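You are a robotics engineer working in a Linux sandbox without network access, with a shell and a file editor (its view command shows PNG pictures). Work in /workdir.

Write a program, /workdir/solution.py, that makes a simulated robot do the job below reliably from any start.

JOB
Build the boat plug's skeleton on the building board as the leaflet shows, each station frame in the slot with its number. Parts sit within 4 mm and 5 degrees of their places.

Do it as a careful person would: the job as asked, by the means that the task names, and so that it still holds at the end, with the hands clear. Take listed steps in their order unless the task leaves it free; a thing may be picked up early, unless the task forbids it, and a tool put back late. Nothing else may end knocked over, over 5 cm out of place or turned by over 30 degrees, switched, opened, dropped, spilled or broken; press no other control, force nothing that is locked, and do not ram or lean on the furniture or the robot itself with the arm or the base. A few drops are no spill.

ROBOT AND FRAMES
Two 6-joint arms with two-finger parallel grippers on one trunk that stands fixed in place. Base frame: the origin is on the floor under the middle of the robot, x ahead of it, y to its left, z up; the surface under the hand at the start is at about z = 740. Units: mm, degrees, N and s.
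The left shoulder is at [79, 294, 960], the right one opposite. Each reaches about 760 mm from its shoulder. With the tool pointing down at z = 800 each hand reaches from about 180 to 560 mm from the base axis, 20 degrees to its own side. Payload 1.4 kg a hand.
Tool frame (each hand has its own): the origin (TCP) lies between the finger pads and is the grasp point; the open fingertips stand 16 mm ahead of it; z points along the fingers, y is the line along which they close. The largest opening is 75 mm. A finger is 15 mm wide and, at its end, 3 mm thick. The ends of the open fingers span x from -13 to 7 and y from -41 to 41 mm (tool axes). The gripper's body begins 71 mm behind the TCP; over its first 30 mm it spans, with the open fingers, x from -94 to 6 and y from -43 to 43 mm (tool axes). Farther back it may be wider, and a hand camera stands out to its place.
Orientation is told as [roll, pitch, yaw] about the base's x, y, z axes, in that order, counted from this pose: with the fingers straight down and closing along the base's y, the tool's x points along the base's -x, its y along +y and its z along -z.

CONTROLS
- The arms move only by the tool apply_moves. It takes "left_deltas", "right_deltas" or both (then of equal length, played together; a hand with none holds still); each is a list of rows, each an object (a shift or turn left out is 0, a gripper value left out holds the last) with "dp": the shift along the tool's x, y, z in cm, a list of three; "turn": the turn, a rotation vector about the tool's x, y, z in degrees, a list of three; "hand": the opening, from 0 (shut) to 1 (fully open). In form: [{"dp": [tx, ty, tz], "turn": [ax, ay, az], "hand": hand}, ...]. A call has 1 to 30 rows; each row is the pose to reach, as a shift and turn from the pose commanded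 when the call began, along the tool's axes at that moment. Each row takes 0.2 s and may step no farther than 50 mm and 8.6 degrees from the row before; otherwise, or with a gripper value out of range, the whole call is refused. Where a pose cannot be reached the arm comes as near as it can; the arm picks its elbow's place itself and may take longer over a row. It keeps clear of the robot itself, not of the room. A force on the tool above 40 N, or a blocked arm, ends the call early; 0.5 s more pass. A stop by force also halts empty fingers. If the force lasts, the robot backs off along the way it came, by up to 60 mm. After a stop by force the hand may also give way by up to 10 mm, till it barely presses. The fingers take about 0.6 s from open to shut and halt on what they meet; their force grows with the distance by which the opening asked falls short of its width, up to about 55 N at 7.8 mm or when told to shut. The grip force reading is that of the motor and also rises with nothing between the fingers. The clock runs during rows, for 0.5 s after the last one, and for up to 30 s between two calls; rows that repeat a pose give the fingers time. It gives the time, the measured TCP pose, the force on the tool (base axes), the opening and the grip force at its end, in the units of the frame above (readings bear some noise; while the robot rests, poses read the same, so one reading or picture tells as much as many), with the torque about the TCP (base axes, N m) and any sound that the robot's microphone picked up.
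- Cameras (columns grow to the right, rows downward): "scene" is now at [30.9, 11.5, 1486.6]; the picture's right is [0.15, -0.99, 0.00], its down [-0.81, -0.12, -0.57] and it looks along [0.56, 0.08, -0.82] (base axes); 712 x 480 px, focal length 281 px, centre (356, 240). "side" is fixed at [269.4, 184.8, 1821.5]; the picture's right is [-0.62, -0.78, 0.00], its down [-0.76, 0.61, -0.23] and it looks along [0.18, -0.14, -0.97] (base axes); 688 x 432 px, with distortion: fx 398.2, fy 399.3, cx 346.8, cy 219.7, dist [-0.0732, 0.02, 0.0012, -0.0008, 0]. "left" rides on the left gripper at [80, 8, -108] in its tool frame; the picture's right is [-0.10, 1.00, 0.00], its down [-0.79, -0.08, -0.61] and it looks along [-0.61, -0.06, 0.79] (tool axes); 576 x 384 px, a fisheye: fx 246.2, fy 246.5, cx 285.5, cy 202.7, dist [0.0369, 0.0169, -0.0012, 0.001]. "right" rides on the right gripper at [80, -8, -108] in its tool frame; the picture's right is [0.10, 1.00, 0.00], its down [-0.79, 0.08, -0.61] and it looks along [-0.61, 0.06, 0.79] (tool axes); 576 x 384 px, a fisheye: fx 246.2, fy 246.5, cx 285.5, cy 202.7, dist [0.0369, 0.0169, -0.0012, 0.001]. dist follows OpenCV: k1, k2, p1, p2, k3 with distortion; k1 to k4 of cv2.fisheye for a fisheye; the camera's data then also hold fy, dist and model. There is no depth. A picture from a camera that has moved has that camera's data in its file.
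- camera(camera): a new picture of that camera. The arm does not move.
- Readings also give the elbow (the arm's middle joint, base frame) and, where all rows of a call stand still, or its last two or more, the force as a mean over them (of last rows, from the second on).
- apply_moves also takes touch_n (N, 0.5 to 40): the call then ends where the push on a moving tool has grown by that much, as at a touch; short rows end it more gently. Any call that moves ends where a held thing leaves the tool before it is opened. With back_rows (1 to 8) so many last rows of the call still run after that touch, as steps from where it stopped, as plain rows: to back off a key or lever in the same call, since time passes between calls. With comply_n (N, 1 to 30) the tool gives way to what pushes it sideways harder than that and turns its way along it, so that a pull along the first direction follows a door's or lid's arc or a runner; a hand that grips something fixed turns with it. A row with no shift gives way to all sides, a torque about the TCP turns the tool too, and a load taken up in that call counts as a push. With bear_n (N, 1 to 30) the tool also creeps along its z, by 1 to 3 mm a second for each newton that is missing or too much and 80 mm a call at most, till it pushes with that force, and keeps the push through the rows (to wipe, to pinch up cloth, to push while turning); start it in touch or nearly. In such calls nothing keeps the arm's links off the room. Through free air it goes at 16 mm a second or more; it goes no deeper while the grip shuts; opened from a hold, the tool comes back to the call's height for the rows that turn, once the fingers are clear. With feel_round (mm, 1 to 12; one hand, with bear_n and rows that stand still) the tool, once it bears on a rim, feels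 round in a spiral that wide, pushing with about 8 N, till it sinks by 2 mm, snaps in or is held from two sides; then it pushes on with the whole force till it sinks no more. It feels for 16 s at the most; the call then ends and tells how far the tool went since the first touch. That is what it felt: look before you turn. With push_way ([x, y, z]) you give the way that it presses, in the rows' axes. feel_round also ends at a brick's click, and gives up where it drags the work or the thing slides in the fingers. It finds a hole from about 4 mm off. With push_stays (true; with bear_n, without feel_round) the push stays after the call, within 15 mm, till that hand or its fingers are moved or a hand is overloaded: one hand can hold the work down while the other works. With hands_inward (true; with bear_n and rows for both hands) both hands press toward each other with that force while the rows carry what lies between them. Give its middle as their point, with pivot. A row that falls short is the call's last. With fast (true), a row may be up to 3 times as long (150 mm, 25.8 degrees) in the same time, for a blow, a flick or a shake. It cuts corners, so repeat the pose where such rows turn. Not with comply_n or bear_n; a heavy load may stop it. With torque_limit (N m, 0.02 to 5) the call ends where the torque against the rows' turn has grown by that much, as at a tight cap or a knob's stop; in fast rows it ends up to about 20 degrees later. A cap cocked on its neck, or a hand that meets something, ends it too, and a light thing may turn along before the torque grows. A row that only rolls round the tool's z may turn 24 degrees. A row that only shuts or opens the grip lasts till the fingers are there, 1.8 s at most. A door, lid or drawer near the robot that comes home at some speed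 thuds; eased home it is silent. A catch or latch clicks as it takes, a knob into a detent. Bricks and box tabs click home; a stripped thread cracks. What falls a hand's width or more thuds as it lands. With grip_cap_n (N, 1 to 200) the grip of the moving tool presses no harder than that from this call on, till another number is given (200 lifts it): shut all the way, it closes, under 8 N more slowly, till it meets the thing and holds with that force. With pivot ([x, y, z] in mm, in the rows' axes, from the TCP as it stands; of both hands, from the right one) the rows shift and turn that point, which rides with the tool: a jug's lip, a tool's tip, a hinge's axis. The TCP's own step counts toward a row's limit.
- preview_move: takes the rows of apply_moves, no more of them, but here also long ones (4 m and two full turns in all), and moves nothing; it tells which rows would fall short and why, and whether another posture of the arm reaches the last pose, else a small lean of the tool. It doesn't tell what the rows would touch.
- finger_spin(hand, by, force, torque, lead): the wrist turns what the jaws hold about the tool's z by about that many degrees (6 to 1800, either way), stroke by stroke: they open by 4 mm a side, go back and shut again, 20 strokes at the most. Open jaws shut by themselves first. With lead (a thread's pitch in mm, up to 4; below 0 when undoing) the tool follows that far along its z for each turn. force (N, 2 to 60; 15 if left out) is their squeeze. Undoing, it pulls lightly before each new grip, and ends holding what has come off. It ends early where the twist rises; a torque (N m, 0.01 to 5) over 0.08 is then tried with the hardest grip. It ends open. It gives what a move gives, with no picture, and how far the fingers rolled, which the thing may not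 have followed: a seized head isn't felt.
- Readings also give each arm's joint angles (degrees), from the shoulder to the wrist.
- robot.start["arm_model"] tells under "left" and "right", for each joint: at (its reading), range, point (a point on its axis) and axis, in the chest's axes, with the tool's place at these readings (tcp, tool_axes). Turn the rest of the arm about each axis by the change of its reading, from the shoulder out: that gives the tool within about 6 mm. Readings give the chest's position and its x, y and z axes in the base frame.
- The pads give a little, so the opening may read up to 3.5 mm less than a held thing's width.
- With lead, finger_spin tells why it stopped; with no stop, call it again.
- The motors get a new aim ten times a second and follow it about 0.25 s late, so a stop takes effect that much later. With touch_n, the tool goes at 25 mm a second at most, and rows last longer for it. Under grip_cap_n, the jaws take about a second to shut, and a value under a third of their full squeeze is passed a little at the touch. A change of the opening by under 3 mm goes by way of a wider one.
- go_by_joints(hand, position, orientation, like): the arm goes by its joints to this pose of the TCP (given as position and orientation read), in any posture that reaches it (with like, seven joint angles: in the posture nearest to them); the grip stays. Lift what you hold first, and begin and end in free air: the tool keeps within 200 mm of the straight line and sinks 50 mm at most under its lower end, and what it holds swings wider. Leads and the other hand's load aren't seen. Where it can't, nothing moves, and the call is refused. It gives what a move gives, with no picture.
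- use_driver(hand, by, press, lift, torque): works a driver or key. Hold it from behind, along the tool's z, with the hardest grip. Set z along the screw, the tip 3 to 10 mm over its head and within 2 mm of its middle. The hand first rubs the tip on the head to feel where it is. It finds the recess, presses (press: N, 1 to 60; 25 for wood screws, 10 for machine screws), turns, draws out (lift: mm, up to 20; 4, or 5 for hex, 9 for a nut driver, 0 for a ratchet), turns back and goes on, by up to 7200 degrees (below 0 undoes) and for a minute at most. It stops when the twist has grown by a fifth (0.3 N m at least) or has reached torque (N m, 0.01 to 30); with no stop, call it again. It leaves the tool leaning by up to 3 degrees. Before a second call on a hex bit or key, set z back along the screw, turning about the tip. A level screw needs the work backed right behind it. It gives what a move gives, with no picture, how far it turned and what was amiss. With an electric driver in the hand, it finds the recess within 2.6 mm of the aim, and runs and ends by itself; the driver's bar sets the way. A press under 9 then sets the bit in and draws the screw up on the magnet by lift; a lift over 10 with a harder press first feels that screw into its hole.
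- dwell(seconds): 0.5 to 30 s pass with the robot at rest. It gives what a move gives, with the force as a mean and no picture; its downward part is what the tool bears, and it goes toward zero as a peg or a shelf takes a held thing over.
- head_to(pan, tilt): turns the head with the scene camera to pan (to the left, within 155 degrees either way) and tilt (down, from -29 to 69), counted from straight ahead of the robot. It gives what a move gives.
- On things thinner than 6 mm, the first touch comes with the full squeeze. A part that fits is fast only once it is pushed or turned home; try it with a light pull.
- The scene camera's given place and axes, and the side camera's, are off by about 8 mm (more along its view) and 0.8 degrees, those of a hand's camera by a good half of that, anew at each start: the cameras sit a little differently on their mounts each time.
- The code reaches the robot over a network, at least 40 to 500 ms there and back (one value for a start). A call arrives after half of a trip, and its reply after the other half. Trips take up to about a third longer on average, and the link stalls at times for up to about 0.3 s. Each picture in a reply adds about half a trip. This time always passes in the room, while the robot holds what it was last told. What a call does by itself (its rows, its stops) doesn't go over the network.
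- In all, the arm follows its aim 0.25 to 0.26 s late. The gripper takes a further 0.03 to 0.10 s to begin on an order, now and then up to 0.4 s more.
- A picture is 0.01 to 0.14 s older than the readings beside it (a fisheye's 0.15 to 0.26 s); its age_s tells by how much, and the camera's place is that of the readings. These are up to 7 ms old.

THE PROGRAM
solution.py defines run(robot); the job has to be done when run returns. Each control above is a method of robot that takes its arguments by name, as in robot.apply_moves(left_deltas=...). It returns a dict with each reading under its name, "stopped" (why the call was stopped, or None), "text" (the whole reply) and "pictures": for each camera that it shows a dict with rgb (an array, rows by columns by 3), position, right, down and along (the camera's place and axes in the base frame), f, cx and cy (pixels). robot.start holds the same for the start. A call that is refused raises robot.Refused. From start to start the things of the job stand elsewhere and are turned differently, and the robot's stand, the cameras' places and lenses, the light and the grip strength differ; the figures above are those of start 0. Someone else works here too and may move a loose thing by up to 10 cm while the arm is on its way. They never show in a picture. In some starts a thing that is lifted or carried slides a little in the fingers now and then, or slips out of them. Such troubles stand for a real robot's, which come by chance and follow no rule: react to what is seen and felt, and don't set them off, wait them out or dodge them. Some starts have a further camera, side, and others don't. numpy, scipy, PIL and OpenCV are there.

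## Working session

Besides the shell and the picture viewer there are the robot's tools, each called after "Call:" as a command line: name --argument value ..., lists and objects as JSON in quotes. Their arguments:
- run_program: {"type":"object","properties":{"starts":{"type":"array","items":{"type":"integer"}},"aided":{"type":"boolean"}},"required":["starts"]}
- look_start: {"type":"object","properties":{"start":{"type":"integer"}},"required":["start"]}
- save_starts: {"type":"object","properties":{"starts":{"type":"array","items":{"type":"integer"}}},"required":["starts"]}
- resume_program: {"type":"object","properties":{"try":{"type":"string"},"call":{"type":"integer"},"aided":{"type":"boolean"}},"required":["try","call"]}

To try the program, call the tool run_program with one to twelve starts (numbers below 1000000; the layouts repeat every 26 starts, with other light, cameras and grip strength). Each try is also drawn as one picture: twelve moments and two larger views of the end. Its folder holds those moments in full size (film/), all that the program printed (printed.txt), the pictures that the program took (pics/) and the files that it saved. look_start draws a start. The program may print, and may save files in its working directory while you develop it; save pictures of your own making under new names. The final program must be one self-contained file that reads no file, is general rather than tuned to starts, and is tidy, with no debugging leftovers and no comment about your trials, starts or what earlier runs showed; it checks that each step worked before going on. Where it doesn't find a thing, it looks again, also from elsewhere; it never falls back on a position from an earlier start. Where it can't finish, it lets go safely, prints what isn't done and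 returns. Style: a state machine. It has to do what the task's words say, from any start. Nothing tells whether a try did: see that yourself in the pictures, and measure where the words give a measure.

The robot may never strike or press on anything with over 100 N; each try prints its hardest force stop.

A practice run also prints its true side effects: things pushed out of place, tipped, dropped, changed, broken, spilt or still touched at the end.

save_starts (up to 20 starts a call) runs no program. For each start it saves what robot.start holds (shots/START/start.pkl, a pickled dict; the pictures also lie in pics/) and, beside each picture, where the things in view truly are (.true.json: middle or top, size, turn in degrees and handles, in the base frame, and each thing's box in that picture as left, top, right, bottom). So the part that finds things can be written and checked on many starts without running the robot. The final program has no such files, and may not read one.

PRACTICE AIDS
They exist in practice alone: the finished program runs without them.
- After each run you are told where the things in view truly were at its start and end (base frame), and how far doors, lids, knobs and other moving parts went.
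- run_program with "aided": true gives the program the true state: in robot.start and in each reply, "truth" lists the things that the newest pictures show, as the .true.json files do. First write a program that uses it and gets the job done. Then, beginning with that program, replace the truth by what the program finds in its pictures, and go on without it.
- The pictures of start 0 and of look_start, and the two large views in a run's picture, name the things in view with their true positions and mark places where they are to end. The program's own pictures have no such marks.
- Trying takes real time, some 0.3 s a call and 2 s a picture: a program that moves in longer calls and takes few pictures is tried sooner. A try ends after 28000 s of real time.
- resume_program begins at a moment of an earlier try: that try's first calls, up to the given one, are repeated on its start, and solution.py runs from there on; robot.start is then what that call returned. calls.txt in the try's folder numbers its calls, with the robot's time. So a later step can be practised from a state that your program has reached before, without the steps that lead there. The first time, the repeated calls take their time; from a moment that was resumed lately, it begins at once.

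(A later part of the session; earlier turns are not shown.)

View /workdir/v/a.png

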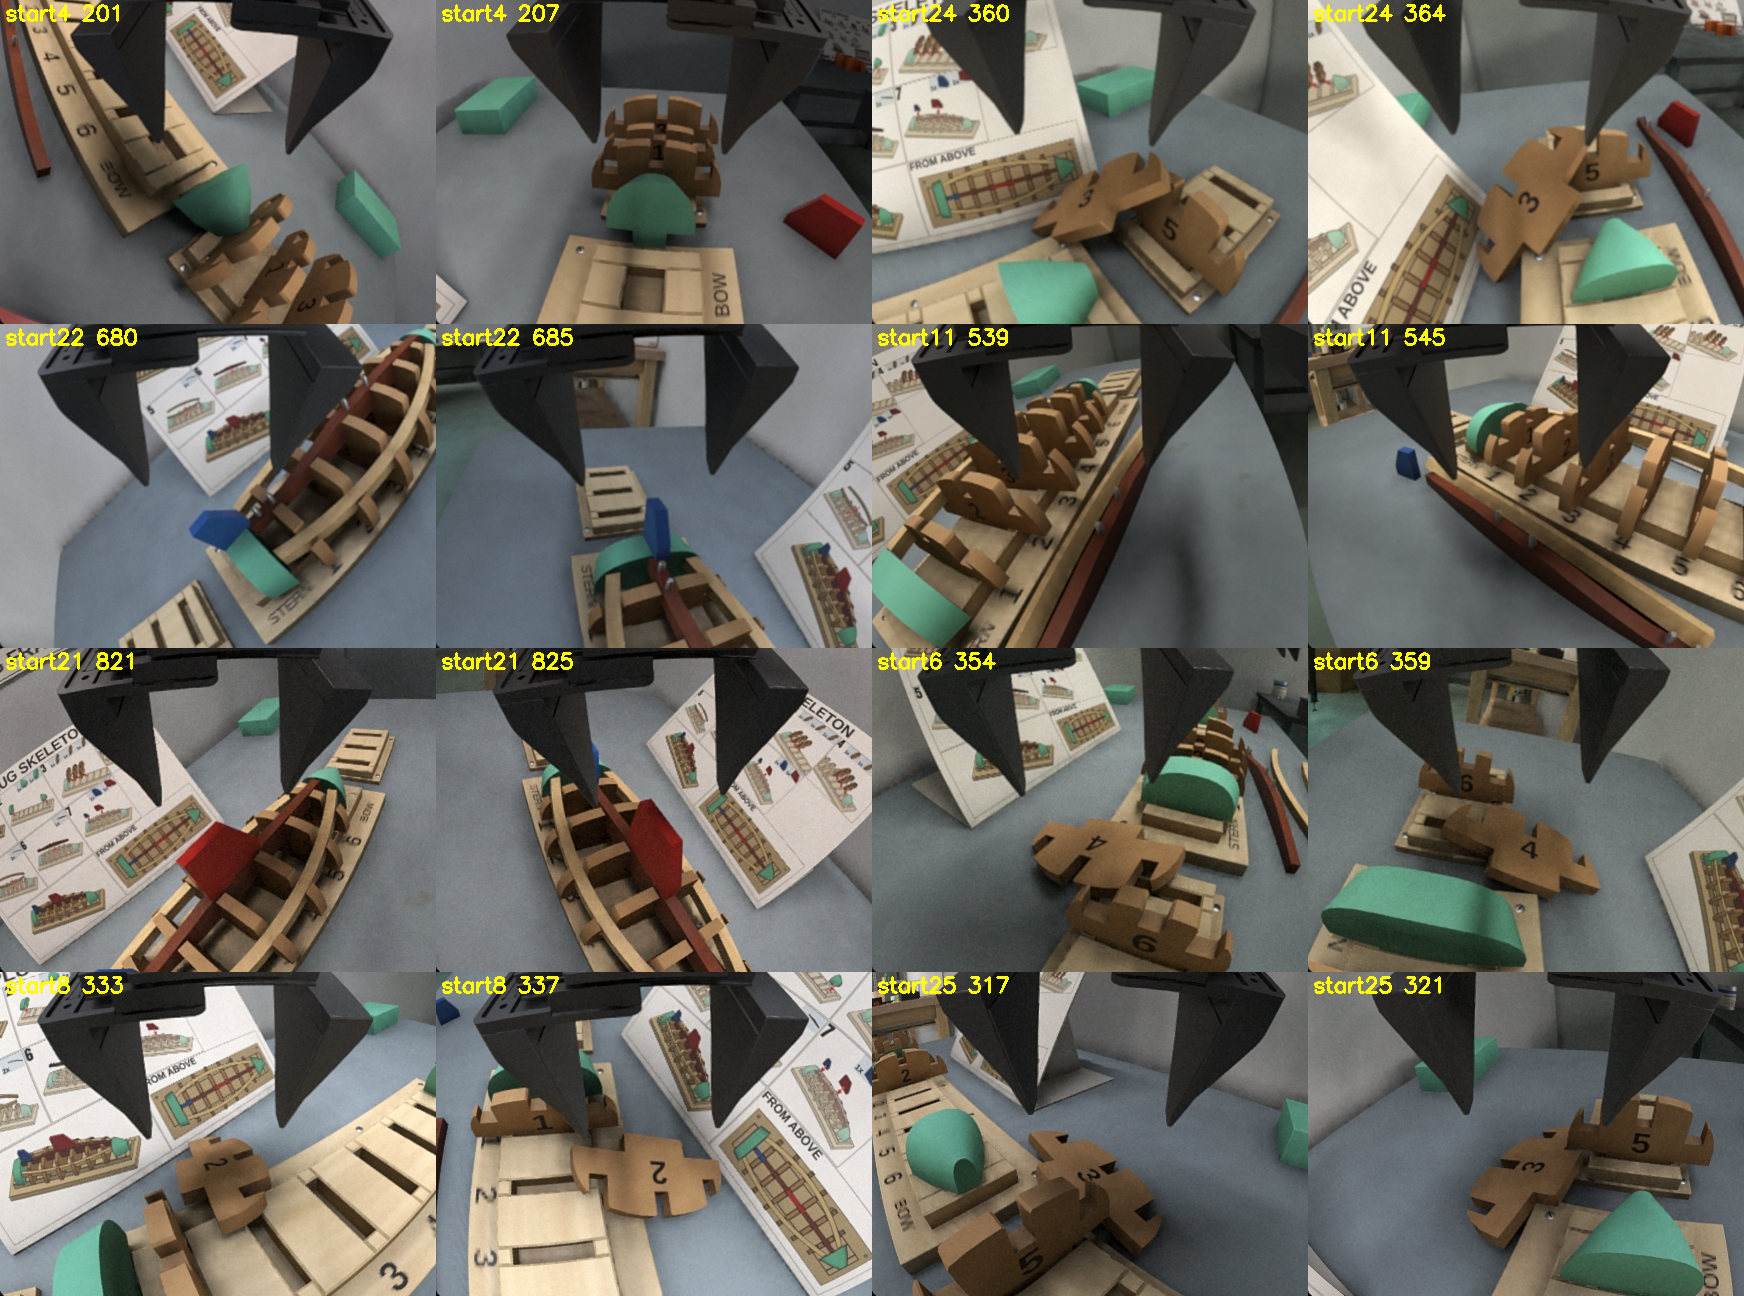

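```bash
cd /workdir && wc -l src/*.py && cat src/h_move.py
```

```text
    81 src/a_geom.py
    95 src/b_mesh.py
    91 src/c_parts.py
   287 src/d_see.py
   186 src/e_arm.py
   195 src/f_find.py
   373 src/g_plan.py
   280 src/h_move.py
   348 src/i_bench.py
   419 src/j_build.py
  2355 total
# ---------------------------------------------------------------------------
# Moving an arm
# ---------------------------------------------------------------------------

SLACK = np.array([0.12, 0.25, -0.4, 0.6, 0.6, 0.6])
CALL_ROWS = 30


class Link:
    """The robot with its latest readings. A call that is refused or stopped is a setback."""

    def __init__(self, robot):
        self.robot, self.readings, self.arms = robot, robot.start, []

    def call(self, control, **arguments):
        try:
            reply = getattr(self.robot, control)(**arguments)
        except self.robot.Refused as reason:
            raise Setback(f"{control} was refused: {reason}") from None
        if "left_position" in reply:
            self.readings = reply
        if reply.get("stopped"):
            for arm in self.arms:
                arm.aim, arm.parked = arm.posture, False
            raise Setback(reply["stopped"].split(";")[0])
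        return reply

    def picture(self, camera):
        return Picture(self.call("camera", camera=camera)["pictures"][camera])


def swings(size, count=6):
    """Shrinking swings to and fro; they leave the joints in the middle of their friction."""
    return np.outer(np.repeat(np.linspace(size, 0.7, count) * (-1) ** np.arange(count), 2), SLACK)


class Arm:
    """One arm. `aim` is the posture last asked for; `held` is the pose in its camera of `load`, taken by `grip`."""

    def __init__(self, link, hand):
        self.link, self.hand, self.side = link, hand, SIDES[hand]
        start = link.readings
        told = Picture(start["pictures"][hand]).told
        self.calibration = Calibration(self.side, inv(read_pose(start, hand)) @ told)
        self.aim, self.parked, self.calibrated = self.posture, False, False
        self.load = self.held = self.grip = None
        link.arms.append(self)

    @property
    def posture(self):
        return joints_for(self.side, read_pose(self.link.readings, self.hand))

    @property
    def width(self):
        return float(self.link.readings[self.hand + "_width"])

    @property
    def tool(self):
        return self.calibration.tool(self.posture)

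    @property
    def hold(self):
        """The tool's pose on its load."""
        return inv(self.calibration.mount() @ self.held)

    @property
    def load_pose(self):
        return self.tool @ inv(self.hold)

    def slack(self, shift, turn):
        """The spread of the load's pose if it may have slid and turned so much between the pads."""
        return spread_at(spread_of(shift, 0.5, shift, 0.5, turn, 0.5), inv(self.hold @ pose(PAD)))

    def shapes(self):
        return [(shape, self.tool) for shape in gripper_shapes(round(self.width))]

    def send(self, postures, opening=None, **options):
        """Runs one call's rows."""
        steps = [between(forward(self.side, self.aim), T) for T in forward(self.side, np.array(postures))]
        rows = [{"dp": (step[:3] / 10).tolist(), "turn": step[3:].tolist()} for step in steps]
        if opening is not None:
            rows[0]["hand"] = float(opening / FULL_OPENING)
        self.link.call("apply_moves", **{self.hand + "_deltas": rows}, **options)
        self.aim, self.parked = postures[-1], False

    def play(self, postures, opening=None):
        """Runs through some postures, a row each."""
        while len(postures):
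            turns = np.abs(np.diff([self.aim, *postures[:CALL_ROWS]], axis=0)).sum(1).cumsum()
            count = max(1, np.sum(turns < 170))
            self.send(postures[:count], opening)
            postures = postures[count:]
            lag = between(forward(self.side, self.aim), forward(self.side, self.posture))
            if np.linalg.norm(lag * (1, 1, 1, 4, 4, 4)) > 45:
                self.aim = self.posture
                raise Setback(f"the {self.hand} arm fell short")

    def take_reading_for_aim(self, share):
        """Where the tool has come to rest, it tells of the position that was asked for."""
        T = forward(self.side, self.aim)
        self.aim = joints_for(self.side, shifted(T, share * (forward(self.side, self.posture) - T)[:3, 3]))

    def between_postures(self, a, b, stride=42.0):
        """Postures that lead from a to b, the tool going no more than so many mm in a row."""
        tools = forward(self.side, np.linspace(a, b, 21))
        steps = np.array([between(A, B) for A, B in zip(tools, tools[1:])])
        length = max(np.linalg.norm(steps[:, :3], axis=1).max(), 5.6 * np.linalg.norm(steps[:, 3:], axis=1).max())
        return list(np.linspace(a, b, 2 + int(20 * length / stride))[1:])

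    def line(self, T, stride=10.0):
        """Postures that take the tool straight to the true pose T."""
        here = self.calibration.tool(self.aim)
        step = between(here, T)
        count = 1 + int(max(np.linalg.norm(step[:3]), 5.6 * np.linalg.norm(step[3:])) / stride)
        postures, margins = self.calibration.joints(np.array([nudged(here, step * k / count) for k in range(1, count + 1)]))
        if margins.min() < -1:
            raise Setback(f"the {self.hand} arm cannot go straight there")
        return list(postures)

    def glide(self, T, opening=None, stride=10.0):
        postures = self.line(T, stride)
        self.play(postures + postures[-1:], opening)

    def settle(self, postures, opening=None, size=1.8):
        """Runs through the postures and comes to rest exactly at the last."""
        q = postures[-1]
        self.play(postures + list(q + swings(size)) + [q], opening)
        self.take_reading_for_aim(0.5)

    def press(self, force, rows, radius=0.0, correction=SAME):
        """Bears straight down for some rows, after a level correction, circling out to the radius and in again."""
        count, here = np.arange(rows), self.calibration.tool(self.aim)
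        radii = radius * np.interp(count / rows, (0, 0.15, 0.45, 0.95), (0, 0.7, 1, 0))
        shifts = radii[:, None] * np.c_[np.cos(1.1 * count), np.sin(1.1 * count), np.zeros(rows)]
        postures = self.calibration.joints(shifted(correction @ here, shifts))[0]
        if postures[:, 2].min() < JOINT_LOW[2]:
            raise Setback(f"the {self.hand} arm is too far stretched to press")
        self.send(list(postures), bear_n=force, push_way=(-self.tool[2, :3]).tolist())
        self.take_reading_for_aim(1)

    def shift(self, shift):
        goal = self.within_reach(shifted(self.calibration.tool(self.aim), shift))
        self.play(self.between_postures(self.aim, goal, 12))

    def set_opening(self, opening):
        self.play([self.aim], min(opening, FULL_OPENING))

    def close_on(self, part, T, grip):
        """Goes on to a grip of the part at T, and takes it."""
        entry = T @ grip.entry
        self.settle(self.line(entry), size=1.4)
        self.set_opening(0)
        if not grip.width - 5 < self.width < grip.width + 3:
            raise Setback(f"the fingers missed the {part.name}")
        hold = nudged(grip.hold, between(entry, self.tool) * (1, 0, 1, 0, 1, 0))
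        self.load, self.held, self.grip = part, inv(hold @ self.calibration.mount()), grip

    def let_go(self):
        self.load = None
        self.set_opening(min(self.grip.width + 12, self.grip.opening))

    def check_hold(self):
        """Notes a load that has slipped out as fallen; tells whether the hand holds one."""
        if self.load and self.width < self.grip.width - 5:
            self.load.pose, self.load.slotted, self.load.fallen = None, False, True
            self.load = None
        return self.load is not None

    def get_clear(self):
        """Lifts a load; or opens a little and draws back along the fingers."""
        if self.check_hold():
            self.shift(50 * UP)
        elif np.abs(self.aim - park_posture(self.side)).max() > 10:
            self.set_opening(self.width + 10)
            self.shift(-60 * self.tool[:3, 2])

    def within_reach(self, T):
        """A posture for the pose T, drawn in toward the shoulder as far as needed."""
        inward = unit(np.array([60 - T[0, 3], 300 * self.side - T[1, 3], 0]))
        postures = self.calibration.joints(np.array([shifted(T, inward * pull) for pull in range(0, 250, 8)]))[0]
        q = postures[np.argmax(postures[:, 2] > JOINT_LOW[2] + 5)]
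        return np.clip(q, JOINT_LOW + 3, JOINT_HIGH - 3)

    def cloud(self, opening):
        """Points on the gripper and its load, in the tool's frame."""
        points = gripper_cloud(round(opening))
        if self.load is None:
            return points
        return np.r_[points, carry(inv(self.hold), self.load.shape.cloud(5))]

    def route(self, goal, obstacles, opening):
        """Postures that lead to the posture `goal`, over whatever stands between."""
        cloud = self.cloud(max(self.width, opening or 0))
        ends = [self.calibration.tool(q) for q in (self.aim, goal)]
        best = None
        for height in (0, 100, 140, 180, 220, 260, 300):
            stops = [self.aim]
            for q, T in zip((self.aim, goal), ends):
                rise = TABLE + height - T[2, 3]
                stops += [self.within_reach(shifted(T, UP * rise * share)) for share in (0.5, 1)] if rise > 5 else [q, q]
            stops = [*stops[:3], stops[4], stops[3], goal]
            fine = np.array([q for a, b in zip(stops, stops[1:]) for q in self.between_postures(a, b, 12)])
            tools = self.calibration.tool(fine)
            room = np.minimum(obstacles.room(carry(tools, cloud)), 1 + body_room(carry(forward(self.side, fine), cloud)))
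            way = np.cumsum(np.r_[0, np.linalg.norm(np.diff(tools[:, :3, 3], axis=0), axis=1)])
            wanted = np.searchsorted(GAPS, 0.45 * np.minimum(way, way[-1] - way))
            cost = np.sum(np.maximum(wanted - room, 0) ** 2) + 5 * np.sum(room == 0) + way[-1] / 400
            if best is None or cost < best[0]:
                best = cost, stops
        stops = [q for q, last in zip(best[1], [None] + best[1]) if last is None or np.abs(q - last).max() > 1e-6]
        postures = []
        for n, (a, b) in enumerate(zip(stops, stops[1:])):
            postures += self.between_postures(a, b)
        return self.eased([self.aim] + postures)

    def eased(self, postures):
        """The same way, with short rows at its start and its end."""
        marks = np.arange(len(postures), dtype=float)
        ramp = np.array([0.2, 0.55]) * min(1.0, marks[-1] / 2)
        inner = np.linspace(ramp[1], marks[-1] - ramp[1], max(2, len(postures) - 1))
        times = np.r_[ramp[0], inner, marks[-1] - ramp[0], marks[-1]]
        return list(np.array([np.interp(times, marks, column) for column in np.array(postures).T]).T)

    def travel(self, goal, obstacles, opening=None):
        self.play(self.route(goal, obstacles, opening) + [goal] * 3, opening)

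    def outlook(self, worker, T, things):
        """A posture from which the camera sees the broad side of the other arm's load at T; or None."""
        shape, tool = worker.load.shape, T @ worker.hold
        points = carry(T, shape.vertices[::1 + len(shape.vertices) // 30])
        draws = np.random.default_rng(0).uniform((-330, -150, 80, -20, -35, -100), (30, 330, 230, 20, 15, 50), (20000, 6))
        draws *= (1, self.side, 1, self.side, 1, self.side)
        tools = tool_pose(draws[:, :3] + (*points.mean(0)[:2], TABLE), draws[:, 3:])
        postures, margins = self.calibration.joints(tools)
        cameras = tools @ self.calibration.mount()
        rays = points - cameras[:, None, :3, 3]
        worth = np.abs(rays @ tool[:3, 1]) / (np.sum(rays ** 2, -1) + 150 ** 2)
        rays = unit(rays @ cameras[:, :3, :3])
        worth *= (np.abs(rays[..., 0]) < 0.8) & (np.abs(rays[..., 1]) < 0.55) & (rays[..., 2] > 0.55)
        working = np.array([worker.calibration.joints(shifted(tool, UP * rise))[0] for rise in (0, 50)])
        usable = (margins > 10) & (arms_gap(self.side, postures[:, None], working).min(1) > 35)
        obstacles, cloud = Obstacles(things + [(shape, T)]), gripper_cloud(FULL_OPENING)
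        hands = [(s, tool) for s in gripper_shapes(round(worker.width))]
        choices = []
        for n in np.argsort(-worth.mean(1) * usable)[:300]:
            way = np.linspace(self.aim, postures[n], 12)
            if (usable[n] and obstacles.room(carry(tools[n], cloud)) == len(GAPS)
                    and body_room(carry(forward(self.side, postures[n]), cloud)) == len(GAPS)
                    and arms_gap(self.side, way[:, None], working).min() > 25):
                scene = [(s, inv(cameras[n]) @ B) for s, B in things + hands + [(s, tools[n]) for s in gripper_shapes(FULL_OPENING)]]
                free = cast(rays[n], scene, UP)[0] > np.linalg.norm(points - cameras[n, :3, 3], axis=1) - 3
                choices.append(((worth[n] * free).mean(), n))
                if len(choices) == 60:
                    break
        return postures[max(choices)[1]] if choices else None

    def looks_at(self, point, obstacles, count=4):
        """Postures from which the camera sees a point from close by, each from another side."""
        angles = np.random.default_rng(0).uniform((-45, -50, -100), (45, 25, 100), (1500, 3))
        tools = tool_pose(np.zeros_like(angles), angles)
        cameras = tools @ self.calibration.mount()
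        lines = cameras[:, :3, :3] @ unit(np.array([0, -0.35, 1]))
        tools = shifted(tools, point - 225 * lines - cameras[:, :3, 3])
        postures, margins = self.calibration.joints(tools)
        cloud = gripper_cloud(FULL_OPENING)[::3]
        room = np.minimum(obstacles.room(carry(tools, cloud)), body_room(carry(forward(self.side, postures), cloud)))
        usable = np.flatnonzero((margins > 8) & (room == len(GAPS)) & (lines[:, 2] < -0.7))
        chosen = sorted(usable, key=lambda n: lines[n, 2])[:1]
        while 0 < len(chosen) < count:
            chosen.append(usable[(lines[usable] @ lines[chosen].T).max(1).argmin()])
        return sorted(postures[chosen], key=lambda q: q[5])

    def park(self, obstacles):
        if not self.parked:
            position, angles = park_pose(self.side)
            self.play(self.route(park_posture(self.side), obstacles, None))
            self.link.call("go_by_joints", hand=self.hand, position=position, orientation=angles)
            self.parked = True
```

```bash
cd /workdir && cat src/j_build.py
```

```text
# ---------------------------------------------------------------------------
# The job, as a state machine: each state does one thing and gives back the next state
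# ---------------------------------------------------------------------------

# Views of the left hand, as (offset from a thing, orientation); the right hand's are mirrored.
BOARD_VIEWS = (((-50, 110, 200), (0, -12, 0)), ((-40, 10, 150), (-12, -22, -45)),
               ((-20, 190, 150), (-22, -5, 35)), ((-90, 130, 140), (12, -30, -10)))
RACK_VIEWS = (((-70, -50, 170), (0, -15, 0)), ((-90, 40, 170), (0, -20, 0)), ((-60, -110, 150), (0, -15, 30)))
TABLE_VIEWS = (((-30, 150, 220), (0, -25, 0)), ((-30, 400, 220), (0, -25, 15)),
               ((-200, 430, 210), (0, 5, 15)), ((-190, 130, 210), (0, 5, -25)))
HEAD_AIMS = ((0, 58), (25, 54), (-25, 54), (0, 47))
MOST_SETBACKS, MOST_ATTEMPTS = 20, 4


class Builder:
    """`arm` is at work; `watcher` is the other arm. `leads` lists the parts that need a close look."""

    def __init__(self, robot):
        self.link, self.bench = Link(robot), Bench()
        self.arms = {hand: Arm(self.link, hand) for hand in SIDES}
        self.arm, self.watcher = self.arms.values()
        self.plan, self.setbacks, self.attempts = None, 0, 0
        self.searched, self.reviewed, self.leads = False, True, []

    def run(self, state):
        while state:
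            try:
                state = state()
            except Setback as trouble:
                print(f"Setback: {trouble}.")
                self.setbacks += 1
                state = self.recover if self.setbacks <= MOST_SETBACKS + 3 else self.finish

    # Helpers of the states

    @property
    def step(self):
        return next((step for step in self.bench.steps if not step.filled), None)

    def use(self, hand):
        """Makes this arm the working one, with the other out of its way."""
        if self.arm.hand != hand:
            self.watcher.park(self.bench.obstacles())
            self.arm, self.watcher = self.watcher, self.arm
        self.watcher.park(self.bench.obstacles())
        return self.arm

    def view(self):
        return HandView(self.bench, self.arm, self.watcher)

    def view_from(self, thing, offset, angles, opening=FULL_OPENING):
        arm = self.arm
        T = tool_pose(thing[:3, 3] + np.multiply(offset, (1, arm.side, 1)), np.multiply(angles, (arm.side, 1, arm.side)))
        arm.travel(arm.within_reach(T), self.bench.obstacles(), opening)
        return self.view()

    def side_view(self):
        """The watcher's view of the work, placed by the board; or None."""
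        view = None if self.watcher.parked else HandView(self.bench, self.watcher, self.arm)
        return view if view and view.sight_board() else None

    def planner(self, part):
        calibrations = {hand: arm.calibration for hand, arm in self.arms.items()}
        return Planner(calibrations, part, self.bench.goal(self.step), self.bench.obstacles(part), self.bench.area)

    def check_hold(self):
        if not self.arm.check_hold():
            raise Setback(f"the {self.plan.part.name} has slipped out of the fingers")

    def replan(self, to_seat):
        """Plans anew for the load, as it is held."""
        arm = self.arm
        grip = dataclasses.replace(arm.grip, hold=arm.hold)
        return self.planner(arm.load).onward({arm.hand: (grip[None], np.zeros(1))}, to_seat)

    def look_at_seat(self, pressed=False):
        """Measures the load and its place; gives both their poses."""
        self.check_hold()
        arm, view, step = self.arm, self.view(), self.step
        if not view.sight_board(pressed):
            raise Setback("the board is not to be seen")
        seen, side_view = view.sight_load(), self.side_view()
        T = side_view and side_view.sight_neighbours_load(view.camera @ arm.held)
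        if T is not None:
            arm.held = inv(view.camera) @ T
        elif not seen:
            raise Setback(f"the {arm.load.name} is not to be seen in the fingers")
        if step.base:
            (side_view or view).sight_seated(step.base.filled, self.bench.goal(step.base))
        return view.camera @ arm.held, self.bench.goal(step)

    # Getting to know the table

    def begin(self):
        for arm in self.arms.values():
            arm.shift(UP * max(0, TABLE + 220 - arm.tool[2, 3]))
        return self.survey

    def survey(self):
        """Looks over the table with the head's camera, the arms aside."""
        bench = self.bench
        for arm in (self.watcher, self.arm):
            arm.park(bench.obstacles())
        if self.setbacks > MOST_SETBACKS:
            return self.finish
        missing, racks_found = bench.loose(), False
        for pan, tilt in HEAD_AIMS:
            if np.abs(np.subtract(self.link.readings["head pan, tilt"], (pan, tilt))).max() > 2:
                self.link.call("head_to", pan=pan, tilt=tilt)
            view = HeadView(bench, self.link)
            if view.placed:
                if bench.leaflet is None:
                    view.find_leaflet()
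                racks_found, missing = view.find_racks(), view.find(missing)
                if racks_found and bench.area is None:
                    view.find_area()
                if racks_found and not missing:
                    break
        if not racks_found:
            raise Setback("the board or a rack is not to be seen")
        return self.calibrate

    def calibrate(self):
        """Each arm looks at the board from several postures, to learn where its hand truly is."""
        for arm in self.arms.values():
            if arm.calibrated:
                continue
            self.use(arm.hand)
            sightings = 0
            for n, (offset, angles) in enumerate(BOARD_VIEWS):
                view = self.view_from(self.bench.board, offset, angles, 30 if n else FULL_OPENING)
                if n < 2:
                    view.sight_fingers()
                sightings += view.sight_board()
            if sightings < 3:
                raise Setback(f"the {arm.hand} camera does not make out the board")
            arm.calibrated = True
        return self.read_racks

    def read_racks(self):
        for rack in sorted(self.bench.unread_racks, key=lambda T: T[1, 3]):
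            self.use("left" if rack[1, 3] > self.bench.board[1, 3] else "right")
            for offset, angles in RACK_VIEWS:
                view = self.view_from(rack, offset, angles)
                view.sight_board()
                if view.read_rack(rack):
                    break
            else:
                raise Setback("the frames in a rack cannot be told apart")
        return self.choose

    def search(self):
        """Looks with the hands' cameras for the parts that the head's camera does not show standing."""
        bench, views = self.bench, []
        for hand, (offset, angles) in itertools.product((self.arm.hand, self.watcher.hand), TABLE_VIEWS):
            missing = [part for part in bench.loose() if part.pose is None]
            if missing:
                views = views or [HeadView(bench, self.link)]
                self.use(hand)
                views.append(self.view_from(bench.board, offset, angles))
                views[-1].sight_board()
                views[-1].find(missing)
        for part in (part for part in bench.loose() if part.pose is None):
            for part.pose in bench.likely_poses(part, views)[:1]:
                self.leads.append(part)
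        self.searched = True
        return self.choose

    def examine(self):
        """Looks at a part from all sides, to learn how it lies."""
        bench, part, views = self.bench, self.leads.pop(0), []
        shape, middle = part.shape, carry(part.pose, part.shape.middle)
        arm = self.use("left" if middle[1] > 0 else "right")
        for posture in arm.looks_at(middle, bench.obstacles()):
            arm.travel(posture, bench.obstacles(), FULL_OPENING)
            views.append(self.view())
            views[-1].sight_board()
        part.pose = T = bench.pinpoint(part, views, [part.pose] + bench.likely_poses(part, views, middle)) if views else None
        part.fallen, part.misses = True, 0
        if T is None:
            raise Setback(f"the {part.name} is not to be made out")
        if shape is STRINGER and T[2, 2] < 0:
            part.pose = half_turned(shape, T, X_AXIS)
        if shape in FRAMES and T[:3, 0] @ bench.board[:3, 0] < 0:
            part.pose = half_turned(shape, T)
        standing = put_down(shape, part.pose)
        if not bench.seat(part) and np.abs(between(standing, part.pose)).max() < 4:
            part.pose, part.fallen = standing, False
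        return self.choose

    def review(self):
        """Looks over the skeleton, and reopens the steps whose parts do not seem to be in place."""
        bench = self.bench
        doubtful = [step for step in bench.steps if step.filled and not bench.covered(step)]
        for hand, (offset, angles) in itertools.product((self.arm.hand, self.watcher.hand), TABLE_VIEWS[::3]):
            if doubtful:
                self.use(hand)
                view = self.view_from(bench.board, offset, angles)
                view.sight_board()
                doubtful = [step for step in doubtful if not (view.sight_seated(step.filled, bench.goal(step))
                                                              and bench.in_place(step, step.filled))]
        for step in doubtful:
            self.leads.append(step.filled)
            step.filled.seated, step.filled = False, None
        self.reviewed = True
        return self.choose

    # Moving a part

    def choose(self):
        """Plans the next move of the first step that is not done, once it is known how things lie."""
        if self.leads:
            return self.examine
        if not self.searched:
            return self.search
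        if not self.reviewed:
            return self.review
        if self.step is None:
            return self.finish
        parts = [part for part in self.step.choice if not part.seated and part.pose is not None]
        if not parts:
            raise Setback(f"the {self.step.choice[0].name} is not to be seen")
        self.plan = cheapest(self.planner(part).plan() for part in parts)
        if self.plan is None:
            self.leads += parts
            raise Setback(f"no grip reaches the {parts[0].name}")
        return self.approach

    def approach(self):
        """Brings the open hand before the part and looks at it from there."""
        plan, part, arm = self.plan, self.plan.part, self.use(self.plan.hand)
        expected = part.pose
        entry = expected @ plan.grip.entry
        arm.travel(arm.calibration.joints(hovering(part, expected, entry))[0], self.bench.obstacles(), plan.grip.opening)
        view = self.view()
        view.sight_board()
        fit = view.confirm(part)
        if fit is None:
            part.pose, part.slotted, part.misses = None, False, part.misses + 1
            part.fallen |= part.misses > 1
            raise Setback(f"the {part.name} is not where it was")
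        place = view.learn_from(fit)
        part.pose = place if part.fallen else levelled(place, expected[2, 3]) if part.slotted else put_down(part.shape, place)
        moved = between(entry, part.pose @ plan.grip.entry)
        if np.linalg.norm(moved[:3]) > 10 or np.linalg.norm(moved[3:]) > (2 if part.slender and not part.fallen else 8):
            self.attempts += 1
            if self.attempts > MOST_ATTEMPTS:
                raise Setback(f"the {part.name} seems to lie elsewhere at each look")
            return self.choose
        return self.grasp

    def grasp(self):
        """Takes the part, lifts it clear and sees how it sits in the fingers."""
        part, grip, arm = self.plan.part, self.plan.grip, self.arm
        T = part.pose
        arm.glide(hovering(part, T, T @ grip.entry))
        arm.close_on(part, T, grip)
        part.pose, part.slotted, part.fallen, part.misses = None, False, False, 0
        arm.glide(shifted(arm.tool, UP * lift_height(part, T, T @ grip.entry)), stride=7)
        self.check_hold()
        view = self.view()
        if view.sight_cocked_load():
            return self.put_back
        view.sight_load()
        return self.carry

    def carry(self):
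        plan, arm = self.plan, self.arm
        over = 0 if plan.next_grip else plan.part.depth + 12
        posture, margin = arm.calibration.joints(shifted(plan.target, UP * over) @ arm.hold)
        if margin < 0:
            raise Setback(f"the {plan.part.name} cannot be carried there as it is held")
        arm.travel(posture, self.bench.obstacles())
        self.check_hold()
        self.attempts = 0
        return self.watch if plan.final else self.hand_over if plan.next_grip else self.set_down

    def hand_over(self):
        """The other hand takes the load, and the first lets go."""
        giver, taker, part, grip = self.arm, self.watcher, self.plan.part, self.plan.next_grip
        self.view().sight_load()
        T = giver.load_pose
        taker.travel(taker.calibration.joints(backed(T @ grip.entry, MEETING_GAP))[0], self.bench.obstacles(), grip.opening)
        for gap in (60, 45):
            T = HandView(self.bench, taker, giver).sight_neighbours_load(T, spread_of(3, 3, 3, 1, 1, 1))
            if T is None:
                raise Setback(f"the {part.name} is not to be seen in the other hand")
            taker.glide(backed(T @ grip.entry, gap))
        taker.close_on(part, T, grip)
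        self.arm, self.watcher = taker, giver
        giver.let_go()
        giver.glide(backed(giver.tool, MEETING_GAP))
        giver.park(self.bench.obstacles())
        self.check_hold()
        self.view().sight_load()
        plan = self.replan(True)
        if plan is None:
            raise Setback(f"the {part.name} cannot be brought anywhere as it is held")
        self.plan = plan
        return self.carry

    def watch(self):
        """Brings the other hand's camera to where it sees a flat load from the side."""
        bench, part = self.bench, self.plan.part
        if part.flat:
            posture = self.watcher.outlook(self.arm, shifted(self.plan.target, UP * part.depth), bench.things())
            if posture is not None:
                things = bench.things() + self.arm.shapes() + [(part.shape, self.arm.load_pose)]
                self.watcher.travel(posture, Obstacles(things), FULL_OPENING)
        return self.align

    def align(self):
        """Brings the load just over its seat."""
        arm, part = self.arm, self.plan.part
        _, goal = self.look_at_seat()
        arm.settle(arm.line(shifted(goal, UP * (part.depth + 3)) @ arm.hold))
        self.attempts += 1
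        return self.insert

    def insert(self):
        """Bears the load down into its seat; where it sticks or sits off centre, circles about the right spot."""
        arm, part = self.arm, self.plan.part
        arm.press(4, *((28, 1.5 + self.attempts / 2) if self.attempts > 1 else (11 + part.depth // 4, 0)))
        lag = np.zeros(2)
        for nudges in range(4):
            T, goal = self.look_at_seat(pressed=True)
            heights = (carry(inv(goal) @ T, part.foot) - part.foot)[:, 2]
            if heights.mean() < 3:
                goal = self.bench.board @ self.bench.place(self.step)
                lag += 0.6 * (goal - T)[:2, 3]
            off = np.linalg.norm((T - goal)[:2, 3]) - (0 if part.slender else 0.4 if self.step.base else 1.2)
            if heights.mean() < 2 and heights.max() < 3 and off < 1.3 + 0.4 * nudges:
                return self.release
            if nudges == 3 or (nudges and heights.mean() > part.depth - 5):
                break
            turn = pose((*goal[:2, 3] + lag, 0), (0, 0, yaw_of(goal @ inv(T))))
            arm.press(4 + nudges, 22, 3 if heights.mean() > 3 else 1.5, turn @ pose((*-T[:2, 3], 0)))
        if self.attempts == MOST_ATTEMPTS:
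            raise Setback(f"the {part.name} does not go in")
        arm.settle(arm.line(shifted(arm.tool, UP * (part.depth + 14 - heights.min())), 6))
        return self.align

    def set_down(self):
        """Stands the load on the table, to take it anew from there."""
        arm = self.arm
        self.view().sight_load()
        arm.settle(arm.line(shifted(self.plan.target, UP * 3) @ arm.hold), size=1.4)
        arm.press(2, 6)
        return self.release

    def release(self):
        """Lets go and draws back."""
        arm, part, final = self.arm, self.plan.part, self.plan.final
        tool, self.attempts = arm.tool, 0
        part.pose, part.slotted = self.bench.goal(self.step) if final else put_down(part.shape, arm.load_pose), final
        arm.let_go()
        arm.glide(hovering(part, part.pose, tool), stride=8)
        if final:
            return self.inspect
        return self.survey if self.setbacks > MOST_SETBACKS else self.choose

    def inspect(self):
        """Measures the placed part from beside it."""
        arm, part, tool, view = self.arm, self.plan.part, self.arm.tool, self.side_view()
        aside = tool[:3, 1] * np.sign(tool[:3, 1] @ ((60, 300 * arm.side, 0) - tool[:3, 3]))
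        shifts = [70 * aside + 25 * UP, 40 * aside + 40 * tool[:3, 0] + 60 * UP]
        while not (view and view.sight_seated(part, self.bench.goal(self.step)) and self.bench.seat(part)):
            if not shifts:
                part.slotted = False
                self.leads.append(part)
                break
            self.use(arm.hand).travel(arm.within_reach(shifted(tool, shifts.pop(0))), self.bench.obstacles())
            view = self.view()
            view.sight_board()
        self.reviewed = self.step is not None
        if not part.seated:
            raise Setback(f"the {part.name} does not seem to sit right")
        return self.survey

    # Setbacks, and the end

    def recover(self):
        """Gets the hands clear, the working one with its load if it still has one."""
        self.searched, self.reviewed, self.attempts = False, False, 0
        if self.plan:
            self.plan.part.failed_entries += [grip.entry for grip in (self.plan.grip, self.plan.next_grip) if grip]
        for arm in (self.watcher, self.arm) if self.plan and self.plan.next_grip else (self.arm, self.watcher):
            arm.get_clear()
        self.watcher.park(self.bench.obstacles())
        if self.arm.load:
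            return self.put_back
        self.plan = None
        return self.survey

    def put_back(self):
        """Finds free table for a load that cannot go to its place as it is held."""
        plan = self.replan(False)
        if plan is None and not self.plan.final:
            raise Setback(f"there is no room to put the {self.plan.part.name} down")
        self.plan = plan or self.plan
        return self.carry

    def finish(self):
        """Takes the arms aside and tells how the job stands. A load that is still held is lowered and let go."""
        with contextlib.suppress(Setback):
            if self.arm.load:
                for _ in range(3):
                    self.arm.press(2, CALL_ROWS)
                self.arm.let_go()
                self.arm.get_clear()
            for arm in (self.watcher, self.arm):
                arm.park(self.bench.obstacles())
        left = [step.choice[0].name for step in self.bench.steps if not step.filled]
        print(f"Not in place: {', '.join(left)}." if left else "The skeleton is built.")


def run(robot):
    builder = Builder(robot)
    builder.run(builder.begin)
```

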